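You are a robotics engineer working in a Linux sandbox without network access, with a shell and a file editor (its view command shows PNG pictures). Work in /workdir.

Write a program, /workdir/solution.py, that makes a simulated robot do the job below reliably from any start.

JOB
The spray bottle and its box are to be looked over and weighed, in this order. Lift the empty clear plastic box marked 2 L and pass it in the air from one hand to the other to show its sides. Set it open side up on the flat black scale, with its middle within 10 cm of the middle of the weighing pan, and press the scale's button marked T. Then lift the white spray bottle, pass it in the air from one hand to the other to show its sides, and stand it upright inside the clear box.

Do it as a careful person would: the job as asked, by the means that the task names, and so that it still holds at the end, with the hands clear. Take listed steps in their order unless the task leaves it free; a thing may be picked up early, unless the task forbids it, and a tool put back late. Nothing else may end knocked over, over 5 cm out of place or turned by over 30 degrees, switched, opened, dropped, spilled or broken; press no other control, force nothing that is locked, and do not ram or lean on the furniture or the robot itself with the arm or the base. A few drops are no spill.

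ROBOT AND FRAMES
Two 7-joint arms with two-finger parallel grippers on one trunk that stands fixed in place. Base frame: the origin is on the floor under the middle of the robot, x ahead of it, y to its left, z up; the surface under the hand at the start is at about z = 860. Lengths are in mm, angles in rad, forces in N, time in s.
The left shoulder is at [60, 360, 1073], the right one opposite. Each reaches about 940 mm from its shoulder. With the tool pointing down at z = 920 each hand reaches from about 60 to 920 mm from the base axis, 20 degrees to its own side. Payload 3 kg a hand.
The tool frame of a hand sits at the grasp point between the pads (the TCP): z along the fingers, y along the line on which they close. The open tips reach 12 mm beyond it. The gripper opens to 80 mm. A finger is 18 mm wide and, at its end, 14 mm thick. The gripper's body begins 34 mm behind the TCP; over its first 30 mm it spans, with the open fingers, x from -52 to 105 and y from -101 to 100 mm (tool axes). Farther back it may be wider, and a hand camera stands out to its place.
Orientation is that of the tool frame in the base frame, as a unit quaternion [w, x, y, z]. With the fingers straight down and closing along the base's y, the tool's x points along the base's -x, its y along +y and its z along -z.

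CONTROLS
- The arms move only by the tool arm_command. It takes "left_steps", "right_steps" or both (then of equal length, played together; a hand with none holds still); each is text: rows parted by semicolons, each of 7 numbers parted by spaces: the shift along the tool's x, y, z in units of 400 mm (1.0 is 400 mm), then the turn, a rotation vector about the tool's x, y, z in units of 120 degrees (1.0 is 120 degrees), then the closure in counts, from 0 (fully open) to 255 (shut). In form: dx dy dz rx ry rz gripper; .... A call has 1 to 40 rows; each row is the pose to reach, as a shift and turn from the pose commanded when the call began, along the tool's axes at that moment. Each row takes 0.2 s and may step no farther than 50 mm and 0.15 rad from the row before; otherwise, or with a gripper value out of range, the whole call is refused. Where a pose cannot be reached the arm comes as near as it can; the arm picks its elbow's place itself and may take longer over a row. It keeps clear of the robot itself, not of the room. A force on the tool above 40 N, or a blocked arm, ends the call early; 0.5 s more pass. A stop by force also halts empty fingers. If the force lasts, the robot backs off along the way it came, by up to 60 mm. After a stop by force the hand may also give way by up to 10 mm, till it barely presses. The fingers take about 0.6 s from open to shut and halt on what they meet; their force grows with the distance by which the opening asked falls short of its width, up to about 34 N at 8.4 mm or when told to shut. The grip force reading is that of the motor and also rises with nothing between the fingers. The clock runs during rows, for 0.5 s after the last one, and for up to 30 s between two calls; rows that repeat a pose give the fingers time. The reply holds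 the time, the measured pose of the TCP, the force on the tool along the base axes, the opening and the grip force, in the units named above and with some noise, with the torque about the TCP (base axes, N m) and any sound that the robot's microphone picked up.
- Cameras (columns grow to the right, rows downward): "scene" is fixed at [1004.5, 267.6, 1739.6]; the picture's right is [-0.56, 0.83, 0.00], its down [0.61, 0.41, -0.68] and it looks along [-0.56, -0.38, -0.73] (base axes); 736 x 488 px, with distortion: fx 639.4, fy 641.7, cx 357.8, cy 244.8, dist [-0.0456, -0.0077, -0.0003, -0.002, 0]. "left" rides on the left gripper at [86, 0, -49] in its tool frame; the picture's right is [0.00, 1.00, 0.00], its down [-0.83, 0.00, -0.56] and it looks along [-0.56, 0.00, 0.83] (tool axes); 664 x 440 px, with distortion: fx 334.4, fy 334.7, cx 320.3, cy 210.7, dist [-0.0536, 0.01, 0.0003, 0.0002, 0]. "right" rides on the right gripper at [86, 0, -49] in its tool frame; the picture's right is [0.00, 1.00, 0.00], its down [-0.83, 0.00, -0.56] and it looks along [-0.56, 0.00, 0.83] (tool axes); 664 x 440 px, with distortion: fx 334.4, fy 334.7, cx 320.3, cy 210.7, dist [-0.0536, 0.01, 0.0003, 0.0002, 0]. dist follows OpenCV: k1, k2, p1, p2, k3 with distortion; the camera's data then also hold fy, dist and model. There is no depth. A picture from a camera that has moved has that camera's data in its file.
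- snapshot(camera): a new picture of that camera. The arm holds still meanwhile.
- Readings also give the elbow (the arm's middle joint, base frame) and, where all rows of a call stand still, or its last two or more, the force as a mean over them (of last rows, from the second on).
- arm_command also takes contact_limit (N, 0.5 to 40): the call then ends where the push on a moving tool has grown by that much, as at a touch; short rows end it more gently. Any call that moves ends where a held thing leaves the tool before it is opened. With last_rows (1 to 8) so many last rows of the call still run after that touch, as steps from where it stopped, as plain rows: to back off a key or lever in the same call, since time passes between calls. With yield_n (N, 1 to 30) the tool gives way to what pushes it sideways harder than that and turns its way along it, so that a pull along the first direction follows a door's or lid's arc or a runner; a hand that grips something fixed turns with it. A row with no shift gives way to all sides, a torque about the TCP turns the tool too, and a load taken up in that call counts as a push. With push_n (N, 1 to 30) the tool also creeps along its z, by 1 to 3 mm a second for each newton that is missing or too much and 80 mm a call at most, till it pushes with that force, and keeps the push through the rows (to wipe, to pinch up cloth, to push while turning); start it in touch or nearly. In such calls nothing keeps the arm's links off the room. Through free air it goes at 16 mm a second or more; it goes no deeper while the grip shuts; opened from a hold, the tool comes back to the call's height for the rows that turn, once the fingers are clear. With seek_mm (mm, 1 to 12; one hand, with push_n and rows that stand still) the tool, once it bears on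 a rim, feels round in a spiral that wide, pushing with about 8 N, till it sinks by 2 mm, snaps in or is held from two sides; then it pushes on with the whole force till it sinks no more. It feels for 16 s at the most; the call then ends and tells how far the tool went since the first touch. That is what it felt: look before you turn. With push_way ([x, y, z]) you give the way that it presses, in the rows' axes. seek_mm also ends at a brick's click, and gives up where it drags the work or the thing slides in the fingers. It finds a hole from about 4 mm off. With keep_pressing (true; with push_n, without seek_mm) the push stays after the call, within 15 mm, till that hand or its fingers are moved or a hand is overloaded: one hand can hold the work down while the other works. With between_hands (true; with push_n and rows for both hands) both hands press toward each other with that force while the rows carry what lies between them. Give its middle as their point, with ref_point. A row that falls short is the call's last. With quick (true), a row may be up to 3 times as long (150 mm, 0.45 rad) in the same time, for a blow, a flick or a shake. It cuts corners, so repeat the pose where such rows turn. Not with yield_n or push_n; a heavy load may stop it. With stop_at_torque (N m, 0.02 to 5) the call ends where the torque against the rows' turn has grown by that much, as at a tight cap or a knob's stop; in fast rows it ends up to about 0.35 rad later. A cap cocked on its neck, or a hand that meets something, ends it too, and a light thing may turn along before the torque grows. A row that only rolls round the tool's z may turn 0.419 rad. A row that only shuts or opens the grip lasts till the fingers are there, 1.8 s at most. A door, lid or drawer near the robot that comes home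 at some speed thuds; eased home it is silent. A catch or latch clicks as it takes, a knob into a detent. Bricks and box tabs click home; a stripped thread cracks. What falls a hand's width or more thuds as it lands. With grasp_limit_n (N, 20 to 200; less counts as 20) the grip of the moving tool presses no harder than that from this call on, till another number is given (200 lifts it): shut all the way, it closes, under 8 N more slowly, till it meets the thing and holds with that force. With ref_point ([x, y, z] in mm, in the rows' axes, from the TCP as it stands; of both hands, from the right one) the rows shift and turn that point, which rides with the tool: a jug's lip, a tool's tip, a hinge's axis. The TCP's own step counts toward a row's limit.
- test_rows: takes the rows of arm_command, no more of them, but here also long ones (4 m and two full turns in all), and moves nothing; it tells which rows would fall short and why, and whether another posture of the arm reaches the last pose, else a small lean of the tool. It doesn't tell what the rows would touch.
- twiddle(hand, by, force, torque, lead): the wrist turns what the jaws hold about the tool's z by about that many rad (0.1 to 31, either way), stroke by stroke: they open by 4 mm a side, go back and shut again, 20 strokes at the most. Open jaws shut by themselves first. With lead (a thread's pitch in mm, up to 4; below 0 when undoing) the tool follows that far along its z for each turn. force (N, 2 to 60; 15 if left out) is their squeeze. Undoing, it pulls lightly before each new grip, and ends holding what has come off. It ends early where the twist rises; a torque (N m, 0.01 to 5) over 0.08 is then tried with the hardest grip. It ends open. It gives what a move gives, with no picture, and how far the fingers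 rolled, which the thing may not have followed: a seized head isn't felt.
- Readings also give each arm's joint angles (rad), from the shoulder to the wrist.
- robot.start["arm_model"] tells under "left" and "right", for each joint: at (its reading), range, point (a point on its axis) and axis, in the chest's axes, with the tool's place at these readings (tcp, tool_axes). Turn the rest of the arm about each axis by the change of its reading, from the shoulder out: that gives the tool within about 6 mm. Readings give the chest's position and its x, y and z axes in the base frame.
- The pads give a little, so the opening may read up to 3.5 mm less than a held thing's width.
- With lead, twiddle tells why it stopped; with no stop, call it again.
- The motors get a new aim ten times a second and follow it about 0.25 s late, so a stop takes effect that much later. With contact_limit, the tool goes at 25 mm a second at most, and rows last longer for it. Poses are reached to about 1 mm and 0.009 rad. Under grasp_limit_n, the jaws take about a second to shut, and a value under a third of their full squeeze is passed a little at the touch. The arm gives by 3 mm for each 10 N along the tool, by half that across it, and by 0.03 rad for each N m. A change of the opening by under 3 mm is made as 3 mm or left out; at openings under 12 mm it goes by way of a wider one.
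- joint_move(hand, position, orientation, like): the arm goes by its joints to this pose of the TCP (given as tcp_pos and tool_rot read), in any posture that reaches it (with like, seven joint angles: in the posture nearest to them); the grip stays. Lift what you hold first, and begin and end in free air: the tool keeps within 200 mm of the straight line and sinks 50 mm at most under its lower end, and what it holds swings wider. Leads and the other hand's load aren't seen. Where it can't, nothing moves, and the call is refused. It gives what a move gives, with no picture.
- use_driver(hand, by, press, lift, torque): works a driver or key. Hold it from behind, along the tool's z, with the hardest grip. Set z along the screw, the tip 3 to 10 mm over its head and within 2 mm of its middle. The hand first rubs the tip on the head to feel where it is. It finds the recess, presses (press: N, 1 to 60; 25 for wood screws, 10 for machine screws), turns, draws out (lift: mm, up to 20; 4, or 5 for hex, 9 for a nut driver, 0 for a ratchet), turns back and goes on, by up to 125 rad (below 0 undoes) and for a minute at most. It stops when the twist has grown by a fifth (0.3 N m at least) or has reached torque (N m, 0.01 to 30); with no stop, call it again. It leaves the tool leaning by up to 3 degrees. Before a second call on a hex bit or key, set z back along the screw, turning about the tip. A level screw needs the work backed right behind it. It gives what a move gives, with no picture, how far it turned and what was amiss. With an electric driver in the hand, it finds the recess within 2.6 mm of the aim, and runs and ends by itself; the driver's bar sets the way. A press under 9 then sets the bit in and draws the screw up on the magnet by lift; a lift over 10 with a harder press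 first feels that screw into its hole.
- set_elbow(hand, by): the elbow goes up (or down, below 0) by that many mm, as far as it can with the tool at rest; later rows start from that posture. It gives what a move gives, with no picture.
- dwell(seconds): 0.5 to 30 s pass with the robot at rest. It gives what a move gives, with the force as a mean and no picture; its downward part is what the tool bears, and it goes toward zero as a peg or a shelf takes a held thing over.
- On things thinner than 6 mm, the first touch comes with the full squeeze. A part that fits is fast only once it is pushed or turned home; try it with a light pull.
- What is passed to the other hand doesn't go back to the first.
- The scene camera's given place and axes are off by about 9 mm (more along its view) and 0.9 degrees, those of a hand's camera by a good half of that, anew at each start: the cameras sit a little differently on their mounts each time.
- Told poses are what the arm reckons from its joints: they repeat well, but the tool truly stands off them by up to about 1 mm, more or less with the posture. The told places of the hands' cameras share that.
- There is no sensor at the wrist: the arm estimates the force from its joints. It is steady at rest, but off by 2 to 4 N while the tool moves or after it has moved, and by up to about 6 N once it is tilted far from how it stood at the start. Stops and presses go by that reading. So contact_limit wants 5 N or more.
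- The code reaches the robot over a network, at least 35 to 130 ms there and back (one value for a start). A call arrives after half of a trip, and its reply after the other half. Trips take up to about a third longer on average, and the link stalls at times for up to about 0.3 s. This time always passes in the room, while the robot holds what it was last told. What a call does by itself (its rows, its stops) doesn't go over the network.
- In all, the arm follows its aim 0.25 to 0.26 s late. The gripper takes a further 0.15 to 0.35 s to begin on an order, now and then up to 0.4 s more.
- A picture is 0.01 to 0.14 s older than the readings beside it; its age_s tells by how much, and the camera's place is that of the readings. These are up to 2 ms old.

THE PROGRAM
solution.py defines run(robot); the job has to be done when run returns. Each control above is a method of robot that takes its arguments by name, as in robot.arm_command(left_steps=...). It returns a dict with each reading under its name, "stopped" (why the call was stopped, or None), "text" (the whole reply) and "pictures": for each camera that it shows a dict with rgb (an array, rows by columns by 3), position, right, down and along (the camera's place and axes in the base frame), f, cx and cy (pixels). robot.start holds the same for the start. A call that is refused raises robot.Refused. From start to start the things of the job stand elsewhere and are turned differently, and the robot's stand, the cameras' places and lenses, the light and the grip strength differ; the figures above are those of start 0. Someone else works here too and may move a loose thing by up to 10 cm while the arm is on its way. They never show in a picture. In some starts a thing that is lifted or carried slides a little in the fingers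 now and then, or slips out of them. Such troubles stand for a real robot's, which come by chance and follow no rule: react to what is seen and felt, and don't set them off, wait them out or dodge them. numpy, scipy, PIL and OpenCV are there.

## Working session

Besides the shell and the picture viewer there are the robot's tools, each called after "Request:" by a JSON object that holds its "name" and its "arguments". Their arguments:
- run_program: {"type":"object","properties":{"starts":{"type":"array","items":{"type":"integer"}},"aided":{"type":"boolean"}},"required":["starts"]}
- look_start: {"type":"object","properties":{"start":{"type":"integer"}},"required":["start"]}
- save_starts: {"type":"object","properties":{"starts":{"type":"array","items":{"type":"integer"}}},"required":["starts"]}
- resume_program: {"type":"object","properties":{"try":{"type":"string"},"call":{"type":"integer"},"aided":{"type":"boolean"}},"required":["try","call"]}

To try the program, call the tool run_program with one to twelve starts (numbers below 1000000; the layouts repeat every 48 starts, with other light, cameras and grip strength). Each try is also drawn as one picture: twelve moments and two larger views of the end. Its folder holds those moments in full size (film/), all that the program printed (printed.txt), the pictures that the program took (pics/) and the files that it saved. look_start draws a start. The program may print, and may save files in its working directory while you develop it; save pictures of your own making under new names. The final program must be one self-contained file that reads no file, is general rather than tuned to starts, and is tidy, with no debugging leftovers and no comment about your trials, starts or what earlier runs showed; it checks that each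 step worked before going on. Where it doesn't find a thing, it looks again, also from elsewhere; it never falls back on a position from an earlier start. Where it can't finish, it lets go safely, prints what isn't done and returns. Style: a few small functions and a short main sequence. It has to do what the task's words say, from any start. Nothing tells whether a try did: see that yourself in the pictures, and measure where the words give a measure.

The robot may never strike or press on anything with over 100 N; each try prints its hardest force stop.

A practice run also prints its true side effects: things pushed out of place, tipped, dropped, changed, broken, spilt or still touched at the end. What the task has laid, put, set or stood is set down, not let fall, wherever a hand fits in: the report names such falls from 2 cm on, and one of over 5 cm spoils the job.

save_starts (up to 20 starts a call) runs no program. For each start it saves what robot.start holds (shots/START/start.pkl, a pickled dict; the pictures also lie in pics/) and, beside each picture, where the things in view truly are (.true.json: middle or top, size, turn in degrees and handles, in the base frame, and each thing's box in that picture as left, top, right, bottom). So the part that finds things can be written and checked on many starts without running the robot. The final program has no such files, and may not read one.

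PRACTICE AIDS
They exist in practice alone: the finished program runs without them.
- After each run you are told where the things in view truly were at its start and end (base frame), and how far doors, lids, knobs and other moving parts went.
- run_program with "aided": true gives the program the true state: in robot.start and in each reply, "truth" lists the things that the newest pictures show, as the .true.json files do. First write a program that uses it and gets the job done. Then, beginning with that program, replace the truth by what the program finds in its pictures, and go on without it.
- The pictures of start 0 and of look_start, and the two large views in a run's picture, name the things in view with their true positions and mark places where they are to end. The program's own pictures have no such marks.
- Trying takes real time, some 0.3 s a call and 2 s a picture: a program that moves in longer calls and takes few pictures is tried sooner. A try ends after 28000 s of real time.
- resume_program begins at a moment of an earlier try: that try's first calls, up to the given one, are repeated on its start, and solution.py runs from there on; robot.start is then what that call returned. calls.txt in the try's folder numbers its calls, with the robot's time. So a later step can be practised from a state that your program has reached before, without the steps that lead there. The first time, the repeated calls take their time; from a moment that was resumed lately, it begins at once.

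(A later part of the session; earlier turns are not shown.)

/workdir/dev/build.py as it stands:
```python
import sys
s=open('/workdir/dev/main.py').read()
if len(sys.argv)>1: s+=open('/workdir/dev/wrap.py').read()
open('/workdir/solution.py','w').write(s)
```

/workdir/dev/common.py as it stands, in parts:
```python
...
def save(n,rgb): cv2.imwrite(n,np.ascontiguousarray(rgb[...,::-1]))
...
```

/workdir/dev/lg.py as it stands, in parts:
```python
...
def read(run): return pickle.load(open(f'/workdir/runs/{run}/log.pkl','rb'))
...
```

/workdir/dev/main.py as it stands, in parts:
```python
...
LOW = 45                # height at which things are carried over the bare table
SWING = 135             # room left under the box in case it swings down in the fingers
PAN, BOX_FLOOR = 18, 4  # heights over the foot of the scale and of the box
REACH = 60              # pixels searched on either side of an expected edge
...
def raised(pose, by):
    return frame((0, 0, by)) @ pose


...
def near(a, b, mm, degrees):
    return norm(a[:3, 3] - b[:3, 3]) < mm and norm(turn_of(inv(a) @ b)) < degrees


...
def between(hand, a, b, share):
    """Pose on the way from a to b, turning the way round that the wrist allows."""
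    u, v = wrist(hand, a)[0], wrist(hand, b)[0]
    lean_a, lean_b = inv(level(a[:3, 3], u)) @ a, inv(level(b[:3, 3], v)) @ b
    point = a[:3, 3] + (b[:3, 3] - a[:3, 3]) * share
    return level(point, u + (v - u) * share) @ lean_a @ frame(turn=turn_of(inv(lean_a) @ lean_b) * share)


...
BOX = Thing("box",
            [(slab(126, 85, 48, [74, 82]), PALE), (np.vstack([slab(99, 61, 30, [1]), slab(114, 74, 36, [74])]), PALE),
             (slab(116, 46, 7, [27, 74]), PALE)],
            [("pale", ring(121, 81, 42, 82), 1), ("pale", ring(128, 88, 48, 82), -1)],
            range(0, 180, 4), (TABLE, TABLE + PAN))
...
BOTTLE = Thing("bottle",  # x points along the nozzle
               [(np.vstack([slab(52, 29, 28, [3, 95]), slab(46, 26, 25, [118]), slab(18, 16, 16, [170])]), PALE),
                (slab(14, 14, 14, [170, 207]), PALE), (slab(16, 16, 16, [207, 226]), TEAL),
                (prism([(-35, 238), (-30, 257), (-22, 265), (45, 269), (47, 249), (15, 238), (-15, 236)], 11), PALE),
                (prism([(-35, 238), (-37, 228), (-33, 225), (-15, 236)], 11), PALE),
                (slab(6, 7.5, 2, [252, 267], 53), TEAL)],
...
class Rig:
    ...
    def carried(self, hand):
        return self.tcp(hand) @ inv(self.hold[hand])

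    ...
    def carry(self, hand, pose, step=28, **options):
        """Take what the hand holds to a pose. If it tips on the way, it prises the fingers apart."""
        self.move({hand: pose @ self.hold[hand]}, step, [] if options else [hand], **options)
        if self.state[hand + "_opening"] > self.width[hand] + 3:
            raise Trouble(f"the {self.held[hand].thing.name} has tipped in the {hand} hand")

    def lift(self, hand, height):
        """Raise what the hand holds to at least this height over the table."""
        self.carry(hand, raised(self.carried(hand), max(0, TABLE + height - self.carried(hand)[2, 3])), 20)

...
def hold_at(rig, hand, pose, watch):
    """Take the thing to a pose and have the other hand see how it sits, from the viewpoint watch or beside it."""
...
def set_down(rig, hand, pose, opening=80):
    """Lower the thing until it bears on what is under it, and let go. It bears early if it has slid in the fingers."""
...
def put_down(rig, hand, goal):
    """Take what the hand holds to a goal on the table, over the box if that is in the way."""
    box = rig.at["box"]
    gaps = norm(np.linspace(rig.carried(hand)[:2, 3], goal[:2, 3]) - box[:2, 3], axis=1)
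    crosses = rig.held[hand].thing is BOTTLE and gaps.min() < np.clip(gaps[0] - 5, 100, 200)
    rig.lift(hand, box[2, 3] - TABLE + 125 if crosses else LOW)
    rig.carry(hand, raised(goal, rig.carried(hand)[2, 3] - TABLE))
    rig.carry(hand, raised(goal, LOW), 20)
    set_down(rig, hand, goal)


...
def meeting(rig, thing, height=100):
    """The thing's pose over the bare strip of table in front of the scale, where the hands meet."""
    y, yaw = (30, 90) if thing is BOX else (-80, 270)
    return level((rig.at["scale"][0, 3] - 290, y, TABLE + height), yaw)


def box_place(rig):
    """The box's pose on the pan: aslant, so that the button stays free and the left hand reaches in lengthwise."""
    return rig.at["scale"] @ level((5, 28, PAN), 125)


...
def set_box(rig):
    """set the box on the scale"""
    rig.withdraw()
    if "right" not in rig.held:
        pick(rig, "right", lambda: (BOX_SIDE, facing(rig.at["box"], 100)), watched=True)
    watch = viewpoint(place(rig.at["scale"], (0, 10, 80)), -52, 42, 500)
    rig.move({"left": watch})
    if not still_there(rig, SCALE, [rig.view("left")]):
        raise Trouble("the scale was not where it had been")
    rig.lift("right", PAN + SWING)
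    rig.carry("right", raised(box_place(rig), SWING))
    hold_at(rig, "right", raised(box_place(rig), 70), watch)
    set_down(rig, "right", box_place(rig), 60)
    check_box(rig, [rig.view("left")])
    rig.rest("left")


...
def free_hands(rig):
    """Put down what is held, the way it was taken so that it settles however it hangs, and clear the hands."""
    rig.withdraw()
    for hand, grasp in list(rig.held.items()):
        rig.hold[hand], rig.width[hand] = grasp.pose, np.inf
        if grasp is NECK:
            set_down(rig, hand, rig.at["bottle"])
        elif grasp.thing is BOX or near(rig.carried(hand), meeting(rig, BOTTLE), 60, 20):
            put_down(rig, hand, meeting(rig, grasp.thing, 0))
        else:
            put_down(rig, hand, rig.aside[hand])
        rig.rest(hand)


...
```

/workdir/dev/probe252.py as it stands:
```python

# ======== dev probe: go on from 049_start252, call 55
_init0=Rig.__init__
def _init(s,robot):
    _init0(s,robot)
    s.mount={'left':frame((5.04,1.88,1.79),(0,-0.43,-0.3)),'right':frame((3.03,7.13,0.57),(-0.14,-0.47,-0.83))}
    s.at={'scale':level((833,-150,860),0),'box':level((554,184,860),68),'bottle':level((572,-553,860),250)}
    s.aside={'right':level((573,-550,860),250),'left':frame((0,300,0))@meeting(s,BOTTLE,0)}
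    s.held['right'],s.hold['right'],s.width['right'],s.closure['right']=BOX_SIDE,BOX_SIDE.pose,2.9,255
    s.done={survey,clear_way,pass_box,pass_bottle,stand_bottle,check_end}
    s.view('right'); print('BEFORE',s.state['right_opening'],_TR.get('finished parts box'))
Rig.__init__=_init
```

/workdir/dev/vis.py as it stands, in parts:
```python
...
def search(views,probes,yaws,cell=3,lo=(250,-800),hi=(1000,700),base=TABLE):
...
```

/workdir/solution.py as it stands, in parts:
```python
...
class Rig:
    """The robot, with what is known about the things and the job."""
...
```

Request:
{"name": "resume_program", "arguments": {"try": "052_start270", "call": 89, "aided": true}}

```text
start 270: the program ran to its end; ended at 911 s after 416 calls; force stops 0; side effects: none; picture: runs/055_start270/film.png
truly, at the start (base frame, mm): finished parts box middle [480.0, 172.0, 901.0], turned -170.0 degrees; bench scale pan top [783.0, -200.0, 878.0], turned -90.0 degrees; bench scale tare button middle [679.0, -255.0, 879.0], slid to -0.0 (shut 0.0, open 2.0); spray bottle middle [516.0, -271.0, 995.0], turned 141.0 degrees; tray top [480.0, 172.0, 864.0], turned -170.0 degrees; spray bottle trigger middle [544.0, -294.0, 1085.0], turned to -0.0 degrees (shut 0.0, open 20.0); printed peg middle [670.0, 105.0, 875.0], turned -90.0 degrees; index card middle [680.0, 235.0, 861.0], turned -94.0 degrees; thick printed peg middle [655.0, 55.0, 875.0], turned -90.0 degrees; printed base plate middle [785.0, 215.0, 866.0], turned -86.0 degrees; printed hook middle [751.0, 71.0, 864.0], turned -65.0 degrees; index card middle [685.0, 385.0, 861.0], turned -87.0 degrees; printed hook middle [681.0, -16.0, 864.0], turned -140.0 degrees; filament scrap middle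 [683.0, -328.0, 861.0], turned -60.0 degrees; printed test cube middle [760.0, -35.0, 870.0], turned -75.0 degrees; print head middle [891.0, -501.0, 1080.0], slid to 90.0 (shut 0.0, open 100.0)
truly, at the end (base frame, mm): finished parts box middle [786.0, -168.0, 919.0], turned -53.0 degrees; bench scale pan top [783.0, -200.0, 878.0], turned -90.0 degrees; bench scale tare button middle [679.0, -255.0, 879.0], slid to -0.0 (shut 0.0, open 2.0); spray bottle middle [497.0, 385.0, 995.0], turned 18.0 degrees; tray top [786.0, -168.0, 882.0], turned -53.0 degrees
truly, parts that move: bench scale tare button slides from 0 (shut) to 2 (open) mm: -0 at the start, -0 to 2 on the way, -0 at the end; spray bottle trigger turns from 0 (shut) to 20 (open) degrees: -0 at the start, -0 to -0 on the way, -0 at the end; print head slides from 0 (shut) to 100 (open) mm: 90 at the start, 90 to 90 on the way, 90 at the end; printer file button slides from 0 (shut) to 2 (open) mm: -0 at the start, -0 to -0 on the way, -0 at the end; printer heat button slides from 0 (shut) to 2 (open) mm: -0 at the start, -0 to -0 on the way, -0 at the end; printer print button slides from 0 (shut) to 2 (open) mm: -0 at the start, -0 to -0 on the way, -0 at the end; printer spool turns from 0 (shut) to 360 (open) degrees: -0 at the start, -0 to -0 on the way, -0 at the end; printer power switch turns from -11 (shut) to 11 (open) degrees: -11 at the start, -11 to -11 on the way, -11 at the end
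```

```bash
cd /workdir && cat > dev/fall.py <<'E'
import sys,re
lines=open(f'/workdir/runs/{sys.argv[1]}/printed.txt').read().split('\n')
for k,l in enumerate(lines):
    if l.startswith(('CASE','RECOVERED','Trouble','The ')): print(l[:150])
    elif l.startswith('DETECT') and (' t9' in l[-6:] or ' t8' in l[-6:]):
        q=re.findall(r"'(\d\.\d\d/\d\.\d\d|-\d\.\d\d/-?\d\.\d\d)'",l)
        print('   D',l.split('bottle')[1].split('[')[0],max(q,default=''),len(q),l.split('true')[-1] if 'None' not in l else '')
    elif l.startswith('FIT') and (' t9' in l.split('true')[-1] or ' t8' in l.split('true')[-1]): print('   F',l.split('->')[1].split('true')[0])
    elif re.search(r' op (5[3-9]|2[7-9]|3\d)\.\d',l) and (l.rstrip().endswith('14') or 'stopped' in l or int(re.search(r' e(\d+)',l)[1])>5): print('  ',l[:112])
E
python3 dev/fall.py 055_start270
```

```text
CASE (520, -400) 90
Trouble in topple the bottle slipped out of the right hand
RECOVERED true [525.0, -603.0, 995.0] y69.0 t0
CASE (520, -200) 270
   D  None  0.32/0.32 8 
   D  None  0.13/0.20 8 
   D  None  0.23/0.28 8 
   D  (478 -252 860 y-84 t0.0)  0.82/0.82 4  [490.0, -380.0, 888.0] y6.0 t91
   F  (478 -252 860 y-84 t0.0) q0.85/0.25 
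   F  (477 -249 860 y-84 t0.0) q0.88/0.22 
   F  (478 -249 860 y-84 t0.0) q0.78/0.15 
     r 281.6 [ 498 -429  887] e1/0.3 Fz -1.4 op 55.8 q -0.2 0.0 0.0 2.6 -0.0 0.5 1.3 14 
     r 308.4 [ 478 -275 1047] e13/0.3 Fz -4.2 op 31.0 q 1.3 -1.6 -1.6 2.6 -0.1 0.8 -1.6 6 stopped in row 3 (right h
RECOVERED true [479.0, -252.0, 995.0] y177.0 t0
CASE (600, -330) 135
   D  None  0.36/0.36 8 
   D  None  0.17/0.22 8 
   D  None  0.19/0.18 8 
   D  (537 -332 860 y124 t0.0)  0.82/0.82 4  [463.0, -217.0, 887.0] y-146.0 t91
   F  (536 -328 860 y124 t0.0) q0.81/0.25 
   F  (537 -329 860 y124 t0.0) q0.80/0.21 
   F  (535 -332 860 y123 t0.0) q0.74/0.15 
     r 404.5 [ 435 -181  887] e1/0.6 Fz 0.6 op 56.1 q 0.7 -0.0 -0.2 2.7 -0.0 0.5 -1.7 14 
     r 423.0 [ 530 -359 1046] e12/0.3 Fz -3.0 op 31.0 q 0.3 0.2 -0.8 2.3 1.4 1.8 -2.5 6 stopped in row 3 (right han
RECOVERED true [536.0, -334.0, 995.0] y171.0 t0
CASE (600, -400) 200
   D  None  0.20/0.20 8 
   D  None  0.09/0.16 8 
   D  None  0.20/0.27 8 
   D  (549 -427 860 y-161 t0.0)  0.71/0.71 4  [423.0, -471.0, 887.0] y108.0 t91
   F  (546 -427 860 y-161 t0.0) q0.69/0.21 
   F  (549 -427 860 y-162 t0.0) q0.75/0.19 
   F  (549 -428 860 y-162 t0.0) q0.67/0.14 
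     r 529.2 [ 375 -484  887] e1/0.4 Fz 1.2 op 56.1 q 0.5 -0.4 -1.0 2.9 -0.6 0.6 -3.4 14 
     r 549.3 [ 538 -453 1047] e13/0.1 Fz -3.4 op 31.0 q 0.2 0.3 -0.9 2.3 1.5 1.9 -2.5 6 stopped in row 3 (right han
RECOVERED true [547.0, -426.0, 995.0] y-25.0 t0
CASE (440, -450) 20
   D  None  0.32/0.32 8 
   D  None  0.11/0.07 8 
   D  None  0.11/0.19 8 
   D  (481 -405 860 y9 t0.0)  0.78/0.78 4  [615.0, -381.0, 887.0] y-81.0 t91
   F  (486 -405 860 y9 t0.0) q0.80/0.25 
   F  (484 -404 860 y9 t0.0) q0.80/0.21 
   F  (483 -404 860 y9 t0.0) q0.78/0.16 
     r 643.2 [ 662 -377  887] e1/0.6 Fz 1.2 op 55.8 q -0.5 0.5 0.5 2.0 -0.4 0.8 0.1 14 
     r 662.1 [ 473 -430 1046] e13/0.4 Fz -5.0 op 31.0 q -1.1 0.0 0.4 2.5 1.3 1.7 -2.5 6 stopped in row 3 (right han
RECOVERED true [479.0, -406.0, 995.0] y-23.0 t0
CASE (500, 60) 90
   D  None  0.23/0.23 8 
   D  None  0.21/0.29 8 
   D  None  0.17/0.24 8 
   D  (455 12 860 y-85 t0.0)  0.84/0.84 4  [463.0, -122.0, 887.0] y5.0 t91
   F  (456 8 860 y-85 t0.0) q0.88/0.30 
   F  (456 10 860 y-85 t0.0) q0.90/0.23 
   F  (456 10 860 y-85 t0.0) q0.82/0.17 
     l 760.3 [ 472 -171  887] e1/0.3 Fz -2.1 op 56.1 q 0.9 0.6 0.0 1.7 0.0 0.8 -0.6 14 
     l 778.5 [ 469   34 1047] e13/0.2 Fz -6.2 op 31.0 q 0.1 0.3 0.2 2.2 1.4 1.7 -2.5 6 stopped in row 3 (left hand)
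RECOVERED true [460.0, 25.0, 995.0] y-24.0 t0
CASE (560, 400) 250
   D  None  0.39/0.39 8 
   D  None  0.19/0.24 8 
   D  None  0.21/0.22 8 
   D  (506 371 860 y-103 t0.0)  0.78/0.78 4  [473.0, 239.0, 887.0] y-13.0 t91
   F  (504 364 860 y-103 t0.0) q0.85/0.29 
   F  (505 367 860 y-103 t0.0) q0.87/0.23 
   F  (504 367 860 y-103 t0.0) q0.80/0.17 
     l 876.6 [464 190 886] e1/0.3 Fz -1.4 op 55.8 q -0.4 0.0 0.8 2.6 -0.0 0.5 -1.4 14 
     l 895.0 [ 497  393 1047] e13/0.2 Fz -7.3 op 31.0 q -0.6 0.1 0.0 2.4 1.3 1.7 -2.5 6 stopped in row 3 (left hand
RECOVERED true [497.0, 385.0, 995.0] y18.0 t0
```

```bash
cd /workdir && cp dev/main.py dev/main_v14.py && cat dev/faults.py | head -50 && python3 dev/build.py dev && cat dev/faults.py >> solution.py
```

```text
# ======== dev fault injection (practice only)
_F={454:('askew',),582:('set_box','right',1,'after'),480:('askew',),451:('box_off',),498:('pass_bottle','right',3,'after'),399:('always',),472:('stand_bottle','left',4,'after')}
_carry0,_cb0,_ch0,_run1=Rig.carry,check_box,check_hold,run
_N={}
def _drop(s,hand):
    print('INJECT drop',hand)
    s.state.update(s.robot.arm_command(**{hand+'_steps':';'.join(['0 0 0 0 0 0 110']*4+['0 0 0 0 0 0 255']*4)}))
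    s.send({hand:[s.aim[hand]]})
def _carry(s,hand,*a,**k):
    f=_ST.get('fault') or ('',); hit=False
    if f[:2]==(_ST['step'],hand):
        _N['n']=_N.get('n',0)+1; hit=_N['n']==f[2]
    if hit and f[3]=='before': _drop(s,hand)
    _carry0(s,hand,*a,**k)
    if hit and f[3]=='after': _drop(s,hand)
Rig.carry=_carry
def check_box(rig,views):
    if _ST.get('fault')==('box_off',) and _ST['step']=='stand_bottle':
        _ST['fault']=None; print('INJECT box off'); rig.done-={set_box,press_tare}; raise Trouble('injected')
    _cb0(rig,views)
def check_hold(rig,hand,views):
    ok=_ch0(rig,hand,views)
    if _ST.get('fault')==('askew',):
        k=_ST['step']; _N[k]=_N.get(k,0)+1
        if _N[k]==1 or (k=='stand_bottle' and _N[k]==3): raise Trouble('injected askew')
    if _ST.get('fault')==('always',) and _ST['step']=='set_box': raise Trouble('injected always')
    return ok
def run(robot):
    for t in robot.start.get('truth',[]):
        if t['name']=='finished parts box': _ST['fault']=_F.get(round(t['centre'][0]))
    print('FAULT',_ST.get('fault')); _run1(robot)
```

Request:
{"name": "run_program", "arguments": {"starts": [75,76,79], "aided": true}}

```text
start 75: the program ran to its end; ended at 187 s after 98 calls; force stops 7, the hardest at 73 N; side effects: tray tipped; tray is still touched; tray doesn't lie flat; picture: runs/056_start75/film.png
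truly, at the start (base frame, mm): finished parts box middle [454.0, 239.0, 901.0], turned -92.0 degrees; bench scale pan top [783.0, -200.0, 878.0], turned -90.0 degrees; bench scale tare button middle [679.0, -255.0, 879.0], slid to -0.0 (shut 0.0, open 2.0); spray bottle middle [521.0, -275.0, 995.0], turned -159.0 degrees; tray top [454.0, 239.0, 864.0], turned -92.0 degrees; spray bottle trigger middle [556.0, -262.0, 1085.0], turned to -0.0 degrees (shut 0.0, open 20.0); filament scrap middle [683.0, -328.0, 861.0], turned -60.0 degrees; index card middle [680.0, 235.0, 861.0], turned -94.0 degrees; printed peg middle [670.0, 105.0, 875.0], turned -90.0 degrees; printer file button middle [752.0, -494.0, 889.0], slid to -0.0 (shut 0.0, open 2.0); thick printed peg middle [655.0, 55.0, 875.0], turned -90.0 degrees; bench scale middle [765.0, -200.0, 869.0], turned -90.0 degrees; print head middle [891.0, -501.0, 1080.0], slid to 90.0 (shut 0.0, open 100.0); printer heat button middle [752.0, -526.0, 889.0], slid to -0.0 (shut 0.0, open 2.0); printed base plate middle [785.0, 215.0, 866.0], turned -86.0 degrees; index card middle [685.0, 385.0, 861.0], turned -87.0 degrees
truly, at the end (base frame, mm): finished parts box middle [419.0, 37.0, 930.0], turned -90.0 degrees; bench scale pan top [783.0, -200.0, 878.0], turned -90.0 degrees; bench scale tare button middle [679.0, -255.0, 879.0], slid to -0.0 (shut 0.0, open 2.0); spray bottle middle [521.0, -605.0, 995.0], turned 70.0 degrees; tray top [385.0, 37.0, 917.0], turned -90.0 degrees; thick printed peg middle [655.0, 55.0, 875.0], turned -90.0 degrees; printed hook middle [681.0, -16.0, 864.0], turned -140.0 degrees; printed peg middle [670.0, 105.0, 875.0], turned -90.0 degrees; printed test cube middle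 [760.0, -35.0, 870.0], turned -75.0 degrees; printed hook middle [751.0, 71.0, 864.0], turned -65.0 degrees; index card middle [680.0, 235.0, 861.0], turned -94.0 degrees; bench scale middle [765.0, -200.0, 869.0], turned -90.0 degrees; filament scrap middle [683.0, -328.0, 861.0], turned -60.0 degrees
truly, parts that move: bench scale tare button slides from 0 (shut) to 2 (open) mm: -0 at the start, -0 to -0 on the way, -0 at the end; spray bottle trigger turns from 0 (shut) to 20 (open) degrees: -0 at the start, -0 to -0 on the way, -0 at the end; printer file button slides from 0 (shut) to 2 (open) mm: -0 at the start, -0 to -0 on the way, -0 at the end; print head slides from 0 (shut) to 100 (open) mm: 90 at the start, 90 to 90 on the way, 90 at the end; printer heat button slides from 0 (shut) to 2 (open) mm: -0 at the start, -0 to -0 on the way, -0 at the end; printer print button slides from 0 (shut) to 2 (open) mm: -0 at the start, -0 to -0 on the way, -0 at the end; print bed slides from -32 (shut) to 32 (open) mm: 0 at the start, 0 to 0 on the way, 0 at the end; printer spool turns from 0 (shut) to 360 (open) degrees: -0 at the start, -0 to -0 on the way, -0 at the end

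start 76: the program ran to its end; ended at 366 s after 219 calls; force stops 0; side effects: tray tipped; tray on the floor; tray was dropped, not set down; tray doesn't lie flat; picture: runs/056_start76/film.png
truly, at the start (base frame, mm): finished parts box middle [582.0, 277.0, 901.0], turned 85.0 degrees; bench scale pan top [833.0, -150.0, 878.0], turned -90.0 degrees; bench scale tare button middle [729.0, -205.0, 879.0], slid to -0.0 (shut 0.0, open 2.0); spray bottle middle [495.0, -245.0, 995.0], turned -109.0 degrees; tray top [582.0, 277.0, 864.0], turned 85.0 degrees; spray bottle trigger middle [507.0, -210.0, 1085.0], turned to -0.0 degrees (shut 0.0, open 20.0); thick printed peg middle [705.0, 105.0, 875.0], turned -90.0 degrees; printed peg middle [720.0, 155.0, 875.0], turned -90.0 degrees; index card middle [730.0, 285.0, 861.0], turned -94.0 degrees; filament scrap middle [733.0, -278.0, 861.0], turned -60.0 degrees; printed hook middle [731.0, 34.0, 864.0], turned -140.0 degrees; bench scale middle [815.0, -150.0, 869.0], turned -90.0 degrees; printed hook middle [801.0, 121.0, 864.0], turned -65.0 degrees; printed test cube middle [810.0, 15.0, 870.0], turned -75.0 degrees; printed base plate middle [835.0, 265.0, 866.0], turned -86.0 degrees
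truly, at the end (base frame, mm): finished parts box middle [213.0, 55.0, 112.0], turned 122.0 degrees; bench scale pan top [833.0, -150.0, 878.0], turned -90.0 degrees; bench scale tare button middle [729.0, -205.0, 879.0], slid to -0.0 (shut 0.0, open 2.0); spray bottle middle [573.0, -554.0, 995.0], turned 70.0 degrees; spray bottle trigger middle [560.0, -589.0, 1085.0], turned to -0.0 degrees (shut 0.0, open 20.0)
truly, parts that move: bench scale tare button slides from 0 (shut) to 2 (open) mm: -0 at the start, -0 to -0 on the way, -0 at the end; spray bottle trigger turns from 0 (shut) to 20 (open) degrees: -0 at the start, -0 to -0 on the way, -0 at the end; print head slides from 0 (shut) to 100 (open) mm: 90 at the start, 90 to 90 on the way, 90 at the end; print bed slides from -32 (shut) to 32 (open) mm: 0 at the start, 0 to 0 on the way, 0 at the end; printer carriage slides from -55 (shut) to 30 (open) mm: 0 at the start, 0 to 0 on the way, 0 at the end; printer spool turns from 0 (shut) to 360 (open) degrees: -0 at the start, -0 to -0 on the way, -0 at the end; printer power switch turns from -11 (shut) to 11 (open) degrees: -11 at the start, -11 to -11 on the way, -11 at the end

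start 79: the program ran to its end; ended at 342 s after 165 calls; force stops 0; side effects: none; picture: runs/056_start79/film.png
truly, at the start (base frame, mm): finished parts box middle [451.0, 137.0, 901.0], turned 85.0 degrees; bench scale pan top [783.0, -100.0, 878.0], turned -90.0 degrees; bench scale tare button middle [679.0, -155.0, 879.0], slid to -0.0 (shut 0.0, open 2.0); spray bottle middle [455.0, -130.0, 995.0], turned 16.0 degrees; tray top [451.0, 137.0, 864.0], turned 85.0 degrees; thick printed peg middle [655.0, 155.0, 875.0], turned -90.0 degrees; spray bottle trigger middle [419.0, -140.0, 1085.0], turned to -0.0 degrees (shut 0.0, open 20.0); printed peg middle [670.0, 205.0, 875.0], turned -90.0 degrees; printed hook middle [681.0, 84.0, 864.0], turned -140.0 degrees; print head middle [891.0, -402.0, 1080.0], slid to 90.0 (shut 0.0, open 100.0); printed hook middle [751.0, 171.0, 864.0], turned -65.0 degrees; filament scrap middle [683.0, -228.0, 861.0], turned -60.0 degrees; printed test cube middle [760.0, 65.0, 870.0], turned -75.0 degrees; printer file button middle [752.0, -394.0, 889.0], slid to -0.0 (shut 0.0, open 2.0); index card middle [680.0, 335.0, 861.0], turned -94.0 degrees; printer heat button middle [752.0, -426.0, 889.0], slid to -0.0 (shut 0.0, open 2.0)
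truly, at the end (base frame, mm): finished parts box middle [789.0, -69.0, 919.0], turned 125.0 degrees; bench scale tare button middle [679.0, -155.0, 879.0], slid to -0.0 (shut 0.0, open 2.0); spray bottle middle [777.0, -54.0, 1017.0], turned 133.0 degrees
truly, parts that move: bench scale tare button slides from 0 (shut) to 2 (open) mm: -0 at the start, -0 to 2 on the way, -0 at the end; spray bottle trigger turns from 0 (shut) to 20 (open) degrees: -0 at the start, -0 to -0 on the way, -0 at the end; print head slides from 0 (shut) to 100 (open) mm: 90 at the start, 90 to 90 on the way, 90 at the end; printer file button slides from 0 (shut) to 2 (open) mm: -0 at the start, -0 to -0 on the way, -0 at the end; printer heat button slides from 0 (shut) to 2 (open) mm: -0 at the start, -0 to -0 on the way, -0 at the end; printer print button slides from 0 (shut) to 2 (open) mm: -0 at the start, -0 to -0 on the way, -0 at the end; print bed slides from -32 (shut) to 32 (open) mm: 0 at the start, 0 to 0 on the way, 0 at the end; printer carriage slides from -55 (shut) to 30 (open) mm: 0 at the start, 0 to 0 on the way, 0 at the end
```

```bash
cd /workdir; cut -c1-150 runs/056_start75/printed.txt | grep -v '^ *$' | awk '/STEP pass_box/{n++} n>=1' | sed 's/the force on the tool passed its limit at/LIMIT/; s/stopped in row/row/' | grep -v '^FIT.*scale' | sed 's/ q [-0-9. ]*  / /' | tail -n +14 | cut -c1-128 | awk '!/^FIT/ || (c++%4==0)' | head -70; python3 -c "
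from PIL import Image
import numpy as np
a=np.array(Image.open('runs/056_start75/film.png').convert('RGB')); b=np.array(Image.open('runs/056_start76/film.png').convert('RGB'))
Image.fromarray(np.vstack([a[200:600],b[200:400]])).save('out/b.png')"
```

```text
  r 77.8 [ 441 -371 1300] e1/0.4 Fz 0.8 op 80.0 
  l 79.8 [ 460  357 1014] e1/0.0 Fz -2.5 op 17.5 
  l 82.8 [ 492  146 1014] e1/0.5 Fz -2.5 op 17.5 
  r 86.7 [ 493  -26 1223] e1/0.3 Fz -0.4 op 80.0 
FIT v18 box (493 30 960 y90 t0.1) -> (489 33 953 y90 t2.8) q0.61/0.61 true [491.0, 32.0, 993.0] y-90.0 t4 ERR [-1.4 -1.4  0.7]
Trouble while trying to pass the box from the left hand to the right: injected askew
  r 89.5 [ 494  -15 1342] e1/0.4 Fz 0.0 op 80.0 
  r 93.5 [ 441 -370 1300] e1/0.1 Fz -0.4 op 80.0 
  l 95.4 [493 146 958] e1/0.2 Fz -2.0 op 17.5 
  l 98.5 [494 146 914] e13/0.3 Fz 1.3 op 17.3 q 0.2 0.0 0.2 2.5 0.4 0.5 0.1 6 row 12 (left hand): TOUCH
  l 100.6 [494 146 914] e1/0.2 Fz -1.1 op 79.6 
  l 103.0 [ 493  169 1031] e1/0.3 Fz -0.3 op 79.6 
  l 105.5 [ 493  168 1270] e1/0.3 Fz 0.3 op 79.6 
  l 108.1 [ 440  368 1301] e2/0.2 Fz 0.3 op 79.6 
STEP pass_box
  l 111.5 [ 492  169 1270] e2/0.5 Fz 0.2 op 79.6 
  r 111.5 [ 416 -181 1248] e2/0.2 Fz 0.8 op 80.0 
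FIT v19 box (492 30 860 y90 t0.0) -> (490 29 860 y90 t0.0) q0.61/0.61 true [491.0, 30.0, 901.0] y-90.0 t0 ERR [-0.9 -0.7 -0. ]
  l 114.2 [ 492  170 1031] e1/0.4 Fz 0.8 op 79.6 
  r 114.2 [ 416 -181 1248] e1/0.1 Fz 1.3 op 80.0 
  l 116.1 [492 157 967] e1/0.4 Fz 0.4 op 79.6 
  r 116.1 [ 416 -181 1248] e1/0.1 Fz 1.1 op 80.0 
  l 119.1 [490 146 913] e1/0.5 Fz 0.3 op 79.6 q 0.2 0.0 0.2 2.5 0.3 0.5 0.1 14 
  l 121.2 [490 145 913] e1/0.5 Fz 0.6 op 17.5 
  l 123.4 [490 146 958] e1/0.3 Fz -3.0 op 16.7 
  r 126.8 [ 441 -370 1300] e1/0.3 Fz 0.5 op 80.0 
  l 128.8 [ 490  146 1013] e1/0.2 Fz -1.4 op 16.7 
  l 130.3 [ 491  146 1012] e1/0.2 Fz -1.3 op 16.7 
  r 134.3 [ 494  -26 1223] e2/0.2 Fz -0.3 op 80.0 
FIT v23 box (492 30 960 y90 t0.2) -> (490 26 940 y90 t0.3) q0.58/0.58 true [492.0, 27.0, 980.0] y-90.0 t0 ERR [-1.8 -1.4  0.8]
  r 137.0 [ 402   -9 1087] e1/0.1 Fz 1.4 op 80.0 
  r 141.2 [421  -9 999] e1/0.3 Fz 1.4 op 80.0 q 0.4 -0.1 0.4 2.4 -0.2 0.7 -0.6 14 
  r 143.6 [421  -9 999] e2/0.2 Fz -0.2 op 3.0 
  l 145.8 [ 492  146 1013] e1/0.3 Fz 1.7 op 80.0 
STEP set_box
  l 148.1 [ 492  168 1131] e1/0.3 Fz -0.1 op 80.0 
  l 150.3 [ 492  168 1270] e1/0.3 Fz -0.7 op 80.0 
  l 152.8 [ 440  369 1301] e2/0.3 Fz -1.0 op 80.0 
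  l 156.2 [ 611   27 1248] e1/0.2 Fz 0.9 op 80.0 
  r 158.4 [ 421   -8 1073] e2/0.2 Fz -2.8 op 15.0 
Trouble while trying to set the box on the scale: the box has tipped in the right hand
  l 160.8 [ 596   47 1364] e2/0.2 Fz -1.3 op 80.0 
  l 164.1 [ 440  368 1301] e2/0.2 Fz 1.5 op 80.0 
  r 165.7 [ 422   -8 1073] e1/0.2 Fz -2.3 op 15.0 
  r 167.2 [ 423   -4 1073] e1/0.3 Fz -2.4 op 15.0 
  r 169.3 [ 426   -2 1021] e58/1.1 Fz 5.2 op 13.5 row 8 (right hand): the force on the tool passed its li
Trouble while trying to set the box on the scale: row 8 (right hand): LIMIT 73 N (the readings are from
  r 170.9 [ 422   -6 1021] e1/0.2 Fz -2.5 op 13.3 
  r 172.2 [ 422   -6 1021] e58/0.9 Fz -3.8 op 13.1 row 4 (right hand): the force on the tool passed its l
Trouble while trying to set the box on the scale: row 4 (right hand): LIMIT 58 N (the readings are from
  r 173.8 [ 423   -5 1022] e1/0.2 Fz -2.3 op 13.3 
  r 175.1 [ 424   -3 1021] e58/0.9 Fz 0.4 op 13.3 row 4 (right hand): the force on the tool passed its li
Trouble while trying to set the box on the scale: row 4 (right hand): LIMIT 56 N (the readings are from
  r 176.7 [ 423   -6 1021] e1/0.3 Fz -2.1 op 13.3 
  r 178.0 [ 424   -4 1021] e58/1.1 Fz 3.8 op 13.3 row 5 (right hand): the force on the tool passed its li
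Trouble while trying to set the box on the scale: row 5 (right hand): LIMIT 70 N (the readings are from
  r 179.6 [ 422   -6 1022] e1/0.3 Fz 0.5 op 13.1 
  r 180.9 [ 423   -4 1021] e58/0.9 Fz 1.2 op 13.3 row 5 (right hand): the force on the tool passed its li
Trouble while trying to set the box on the scale: row 5 (right hand): LIMIT 69 N (the readings are from
  r 182.5 [ 422   -6 1022] e1/0.3 Fz -2.2 op 13.1 
  r 183.8 [ 423   -4 1021] e58/0.9 Fz 1.9 op 13.3 row 4 (right hand): the force on the tool passed its li
Trouble while trying to set the box on the scale: row 4 (right hand): LIMIT 66 N (the readings are from
  r 185.4 [ 422   -6 1022] e1/0.4 Fz -3.5 op 13.1 
  r 186.7 [ 423   -4 1021] e58/1.2 Fz 1.2 op 13.3 row 4 (right hand): the force on the tool passed its li
Could not clear the hands: row 4 (right hand): LIMIT 68 N (the readings are from after the stop); the c
Not done: set the box on the scale; press T; pass the bottle from the right hand to the left; stand the bottle in the box; see t
```

View /workdir/out/b.png

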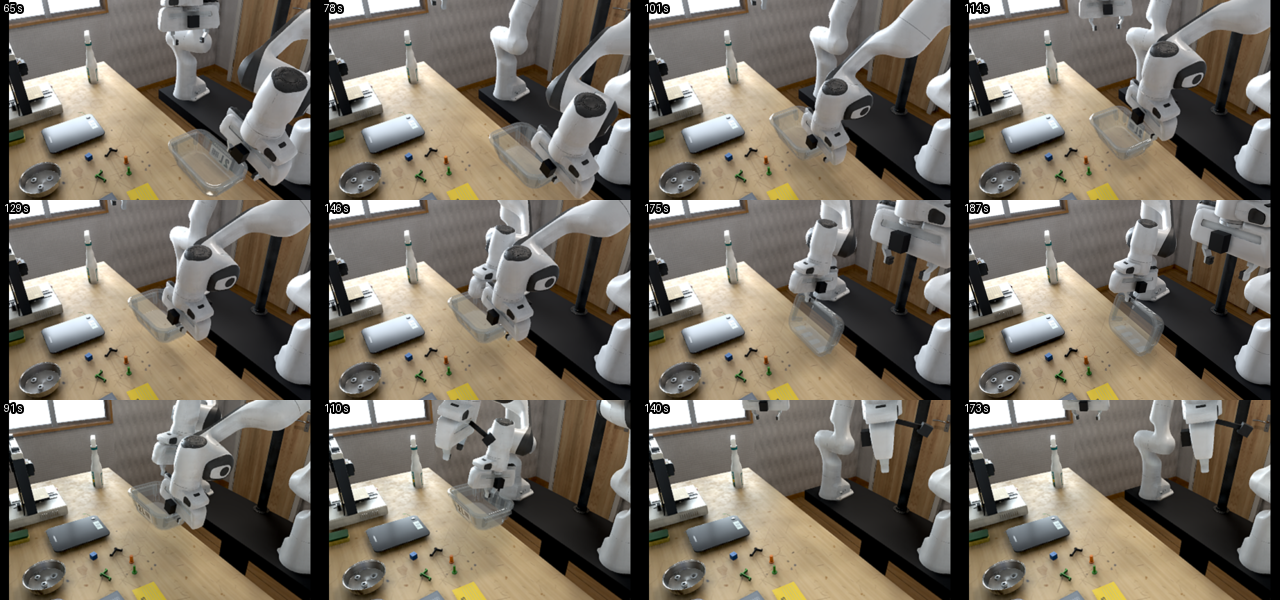

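```bash
cd /workdir && python3 - <<'E'
s=open('dev/main.py').read()
def sub(a,b):
    global s
    assert s.count(a)==1,a
    s=s.replace(a,b)
sub('''SWING = 135             # room left under the box in case it swings down in the fingers
''','')
sub('''    rig.lift("right", PAN + SWING)
    rig.carry("right", raised(box_place(rig), SWING))
    hold_at(rig, "right", raised(box_place(rig), 70), watch)
''','''    start, over = rig.carried("right"), raised(box_place(rig), 70)
    for share in (0.25, 0.5, 0.75, 1):  # in gentle legs, since a box that tips in the fingers reaches the table
        rig.carry("right", between("right", start, over, share), contact_limit=14)
    hold_at(rig, "right", over, watch)
''')
sub('''        elif grasp.thing is BOX or near(rig.carried(hand), meeting(rig, BOTTLE), 60, 20):
            put_down(rig, hand, meeting(rig, grasp.thing, 0))
        else:
            put_down(rig, hand, rig.aside[hand])
''','''        elif grasp.thing is BOX:
            rig.carry(hand, meeting(rig, BOX, LOW), contact_limit=30)
            set_down(rig, hand, meeting(rig, BOX, 0))
        else:
            in_front = near(rig.carried(hand), meeting(rig, BOTTLE), 60, 20)
            put_down(rig, hand, meeting(rig, BOTTLE, 0) if in_front else rig.aside[hand])
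''')
sub('''    """Take what the hand holds to a goal on the table, over the box if that is in the way."""''','''    """Take the bottle to a goal on the table, over the box if that is in the way."""''')
sub('''    crosses = rig.held[hand].thing is BOTTLE and gaps.min() < np.clip(gaps[0] - 5, 100, 200)''','''    crosses = gaps.min() < np.clip(gaps[0] - 5, 100, 200)''')
open('dev/main.py','w').write(s)
E
python3 dev/build.py dev && cat dev/probe252.py >> solution.py; awk '$2>150 && $2<160' runs/056_start75/calls.txt; grep CAL runs/056_start75/printed.txt
```

```text
77 150.3 s arm_command
78 152.8 s arm_command
79 156.2 s arm_command
80 156.2 s snapshot
81 158.4 s arm_command
CAL [[3.5, 0.7, 6.6, -0.1, -0.0, -0.7], [2.6, 2.1, -1.5, -0.0, 0.2, 0.1]]
```

Request:
{"name": "resume_program", "arguments": {"try": "049_start252", "call": 55, "aided": true}}

```text
start 252: the program ran to its end; ended at 168 s after 23 calls; force stops 0; side effects: none; picture: runs/057_start252/film.png
truly, at the start (base frame, mm): finished parts box middle [554.0, 184.0, 901.0], turned -112.0 degrees; bench scale pan top [833.0, -150.0, 878.0], turned -90.0 degrees; bench scale tare button middle [729.0, -205.0, 879.0], slid to -0.0 (shut 0.0, open 2.0); spray bottle middle [573.0, -151.0, 995.0], turned 130.0 degrees; tray top [554.0, 184.0, 864.0], turned -112.0 degrees; spray bottle trigger middle [596.0, -179.0, 1085.0], turned to -0.0 degrees (shut 0.0, open 20.0); printed peg middle [720.0, 155.0, 875.0], turned -90.0 degrees; thick printed peg middle [705.0, 105.0, 875.0], turned -90.0 degrees; index card middle [730.0, 285.0, 861.0], turned -94.0 degrees; filament scrap middle [733.0, -278.0, 861.0], turned -60.0 degrees; printed hook middle [731.0, 34.0, 864.0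], turned -140.0 degrees; index card middle [735.0, 435.0, 861.0], turned -87.0 degrees; printed hook middle [801.0, 121.0, 864.0], turned -65.0 degrees; bench scale middle [815.0, -150.0, 869.0], turned -90.0 degrees
truly, at the end (base frame, mm): finished parts box middle [839.0, -116.0, 919.0], turned -54.0 degrees; bench scale pan top [833.0, -150.0, 878.0], turned -90.0 degrees; bench scale tare button middle [729.0, -205.0, 879.0], slid to -0.0 (shut 0.0, open 2.0); spray bottle middle [571.0, -556.0, 995.0], turned 70.0 degrees; tray top [839.0, -116.0, 882.0], turned -54.0 degrees; spray bottle trigger middle [558.0, -591.0, 1085.0], turned to -0.0 degrees (shut 0.0, open 20.0)
truly, parts that move: bench scale tare button slides from 0 (shut) to 2 (open) mm: -0 at the start, -0 to 2 on the way, -0 at the end; spray bottle trigger turns from 0 (shut) to 20 (open) degrees: -0 at the start, -0 to -0 on the way, -0 at the end; printer file button slides from 0 (shut) to 2 (open) mm: -0 at the start, -0 to -0 on the way, -0 at the end; printer carriage slides from -55 (shut) to 30 (open) mm: 0 at the start, 0 to 0 on the way, 0 at the end; print bed slides from -32 (shut) to 32 (open) mm: 0 at the start, 0 to 0 on the way, 0 at the end; print head slides from 0 (shut) to 100 (open) mm: 90 at the start, 90 to 90 on the way, 90 at the end; printer heat button slides from 0 (shut) to 2 (open) mm: -0 at the start, -0 to -0 on the way, -0 at the end; printer spool turns from 0 (shut) to 360 (open) degrees: -0 at the start, -0 to -0 on the way, -0 at the end
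```

```bash
cd /workdir && cut -c1-150 runs/057_start252/printed.txt | grep -v '^ *$' | sed 's/ q [-0-9. ]*  / /' | sed -n '6,14p'
sed -e "s/frame((5.04,1.88,1.79),(0,-0.43,-0.3))/frame((3.5,0.7,6.6),(-0.1,0,-0.7))/; s/frame((3.03,7.13,0.57),(-0.14,-0.47,-0.83))/frame((2.6,2.1,-1.5),(0,0.2,0.1))/; s/(833,-150,860)/(783,-200,860)/; s/(554,184,860),68/(490,30,860),90/; s/(572,-553,860)/(521,-602,860)/; s/(573,-550,860)/(523,-600,860)/; s/049_start252, call 55/056_start75, call 79/" dev/probe252.py > dev/probe75.py
cat >> dev/probe75.py <<'E'
_wd0=Rig.withdraw
def _wd(s):
    if _ST.get('begun'): return _wd0(s)
    _ST['begun']=1
Rig.withdraw=_wd
_c0=Rig.carry
def _c(s,hand,*a,**k):
    try: return _c0(s,hand,*a,**k)
    finally:
        if hand in s.held and _ST['step']=='set_box':
            t={t['name']:t for t in s.robot.snapshot(camera='scene').get('truth',[])}.get('finished parts box',{}); print('   TRUE',t.get('centre'),t.get('tilt'),t.get('foot_top_z'),s.state[hand+'_contact_force'])
Rig.carry=_c
E
python3 dev/build.py dev && cat dev/probe75.py >> solution.py
```

```text
FIT v1 scale (833 -150 860 y0 t0.0) -> (832 -145 860 y1 t0.0) q0.77/0.77 true [833.0, -150.0, 878.0] ERR [-0.9  5.4 -0. ]
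  r 122.4 [ 550  -51 1014] e2/0.2 Fz -0.4 op 3.2 q 0.2 0.1 0.4 2.2 -0.2 0.7 -1.0 14 
  r 126.7 [ 633  -97 1012] e1/0.0 Fz -1.5 op 3.2 q 0.1 0.2 0.3 2.0 -0.1 0.7 -1.4 14 
  r 131.1 [ 716 -142 1009] e1/0.2 Fz -0.5 op 3.2 q 0.0 0.4 0.3 1.8 -0.1 0.8 -1.7 14 
  r 135.4 [ 800 -186 1008] e2/0.5 Fz -1.0 op 3.2 q -0.0 0.6 0.3 1.4 -0.1 0.9 -1.9 14 
FIT v2 box (837 -117 950 y126 t0.3) -> (834 -119 947 y126 t1.6) q0.59/0.59 true [837.0, -118.0, 988.0] y-54.0 t1 ERR [-2.3  0.3 -0.2]
FIT v2 box (837 -117 950 y126 t0.3) -> (835 -119 947 y126 t1.4) q0.58/0.58 true [837.0, -118.0, 988.0] y-54.0 t1 ERR [-2.1  0.2 -0.1]
FIT v2 box (837 -117 950 y126 t0.3) -> (834 -119 947 y126 t1.6) q0.58/0.58 true [837.0, -118.0, 988.0] y-54.0 t1 ERR [-2.3  0.  -0.1]
FIT v2 box (813 -134 926 y126 t23.8) -> (833 -119 948 y127 t3.4) q0.58/0.58 true [837.0, -118.0, 988.0] y-54.0 t1 ERR [-1.9 -0.1  0.6]
```

Request:
{"name": "resume_program", "arguments": {"try": "056_start75", "call": 79, "aided": true}}

```text
start 75: the program ran to its end; ended at 328 s after 87 calls; force stops 0; side effects: none; picture: runs/058_start75/film.png
truly, at the start (base frame, mm): finished parts box middle [454.0, 239.0, 901.0], turned -92.0 degrees; bench scale pan top [783.0, -200.0, 878.0], turned -90.0 degrees; bench scale tare button middle [679.0, -255.0, 879.0], slid to -0.0 (shut 0.0, open 2.0); spray bottle middle [521.0, -275.0, 995.0], turned -159.0 degrees; tray top [454.0, 239.0, 864.0], turned -92.0 degrees; spray bottle trigger middle [556.0, -262.0, 1085.0], turned to -0.0 degrees (shut 0.0, open 20.0); filament scrap middle [683.0, -328.0, 861.0], turned -60.0 degrees; index card middle [680.0, 235.0, 861.0], turned -94.0 degrees; printed peg middle [670.0, 105.0, 875.0], turned -90.0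 degrees; printer file button middle [752.0, -494.0, 889.0], slid to -0.0 (shut 0.0, open 2.0); thick printed peg middle [655.0, 55.0, 875.0], turned -90.0 degrees; bench scale middle [765.0, -200.0, 869.0], turned -90.0 degrees; print head middle [891.0, -501.0, 1080.0], slid to 90.0 (shut 0.0, open 100.0); printer heat button middle [752.0, -526.0, 889.0], slid to -0.0 (shut 0.0, open 2.0); printed base plate middle [785.0, 215.0, 866.0], turned -86.0 degrees; index card middle [685.0, 385.0, 861.0], turned -87.0 degrees
truly, at the end (base frame, mm): finished parts box middle [789.0, -167.0, 919.0], turned -55.0 degrees; bench scale pan top [783.0, -200.0, 878.0], turned -90.0 degrees; bench scale tare button middle [679.0, -255.0, 879.0], slid to -0.0 (shut 0.0, open 2.0); spray bottle middle [521.0, -605.0, 995.0], turned 70.0 degrees; tray top [789.0, -167.0, 882.0], turned -55.0 degrees; spray bottle trigger middle [508.0, -639.0, 1085.0], turned to -0.0 degrees (shut 0.0, open 20.0)
truly, parts that move: bench scale tare button slides from 0 (shut) to 2 (open) mm: -0 at the start, -0 to 2 on the way, -0 at the end; spray bottle trigger turns from 0 (shut) to 20 (open) degrees: -0 at the start, -0 to -0 on the way, -0 at the end; printer file button slides from 0 (shut) to 2 (open) mm: -0 at the start, -0 to -0 on the way, -0 at the end; print head slides from 0 (shut) to 100 (open) mm: 90 at the start, 90 to 90 on the way, 90 at the end; printer heat button slides from 0 (shut) to 2 (open) mm: -0 at the start, -0 to -0 on the way, -0 at the end; printer print button slides from 0 (shut) to 2 (open) mm: -0 at the start, -0 to -0 on the way, -0 at the end; print bed slides from -32 (shut) to 32 (open) mm: 0 at the start, 0 to 0 on the way, 0 at the end; printer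 spool turns from 0 (shut) to 360 (open) degrees: -0 at the start, -0 to -0 on the way, -0 at the end
```

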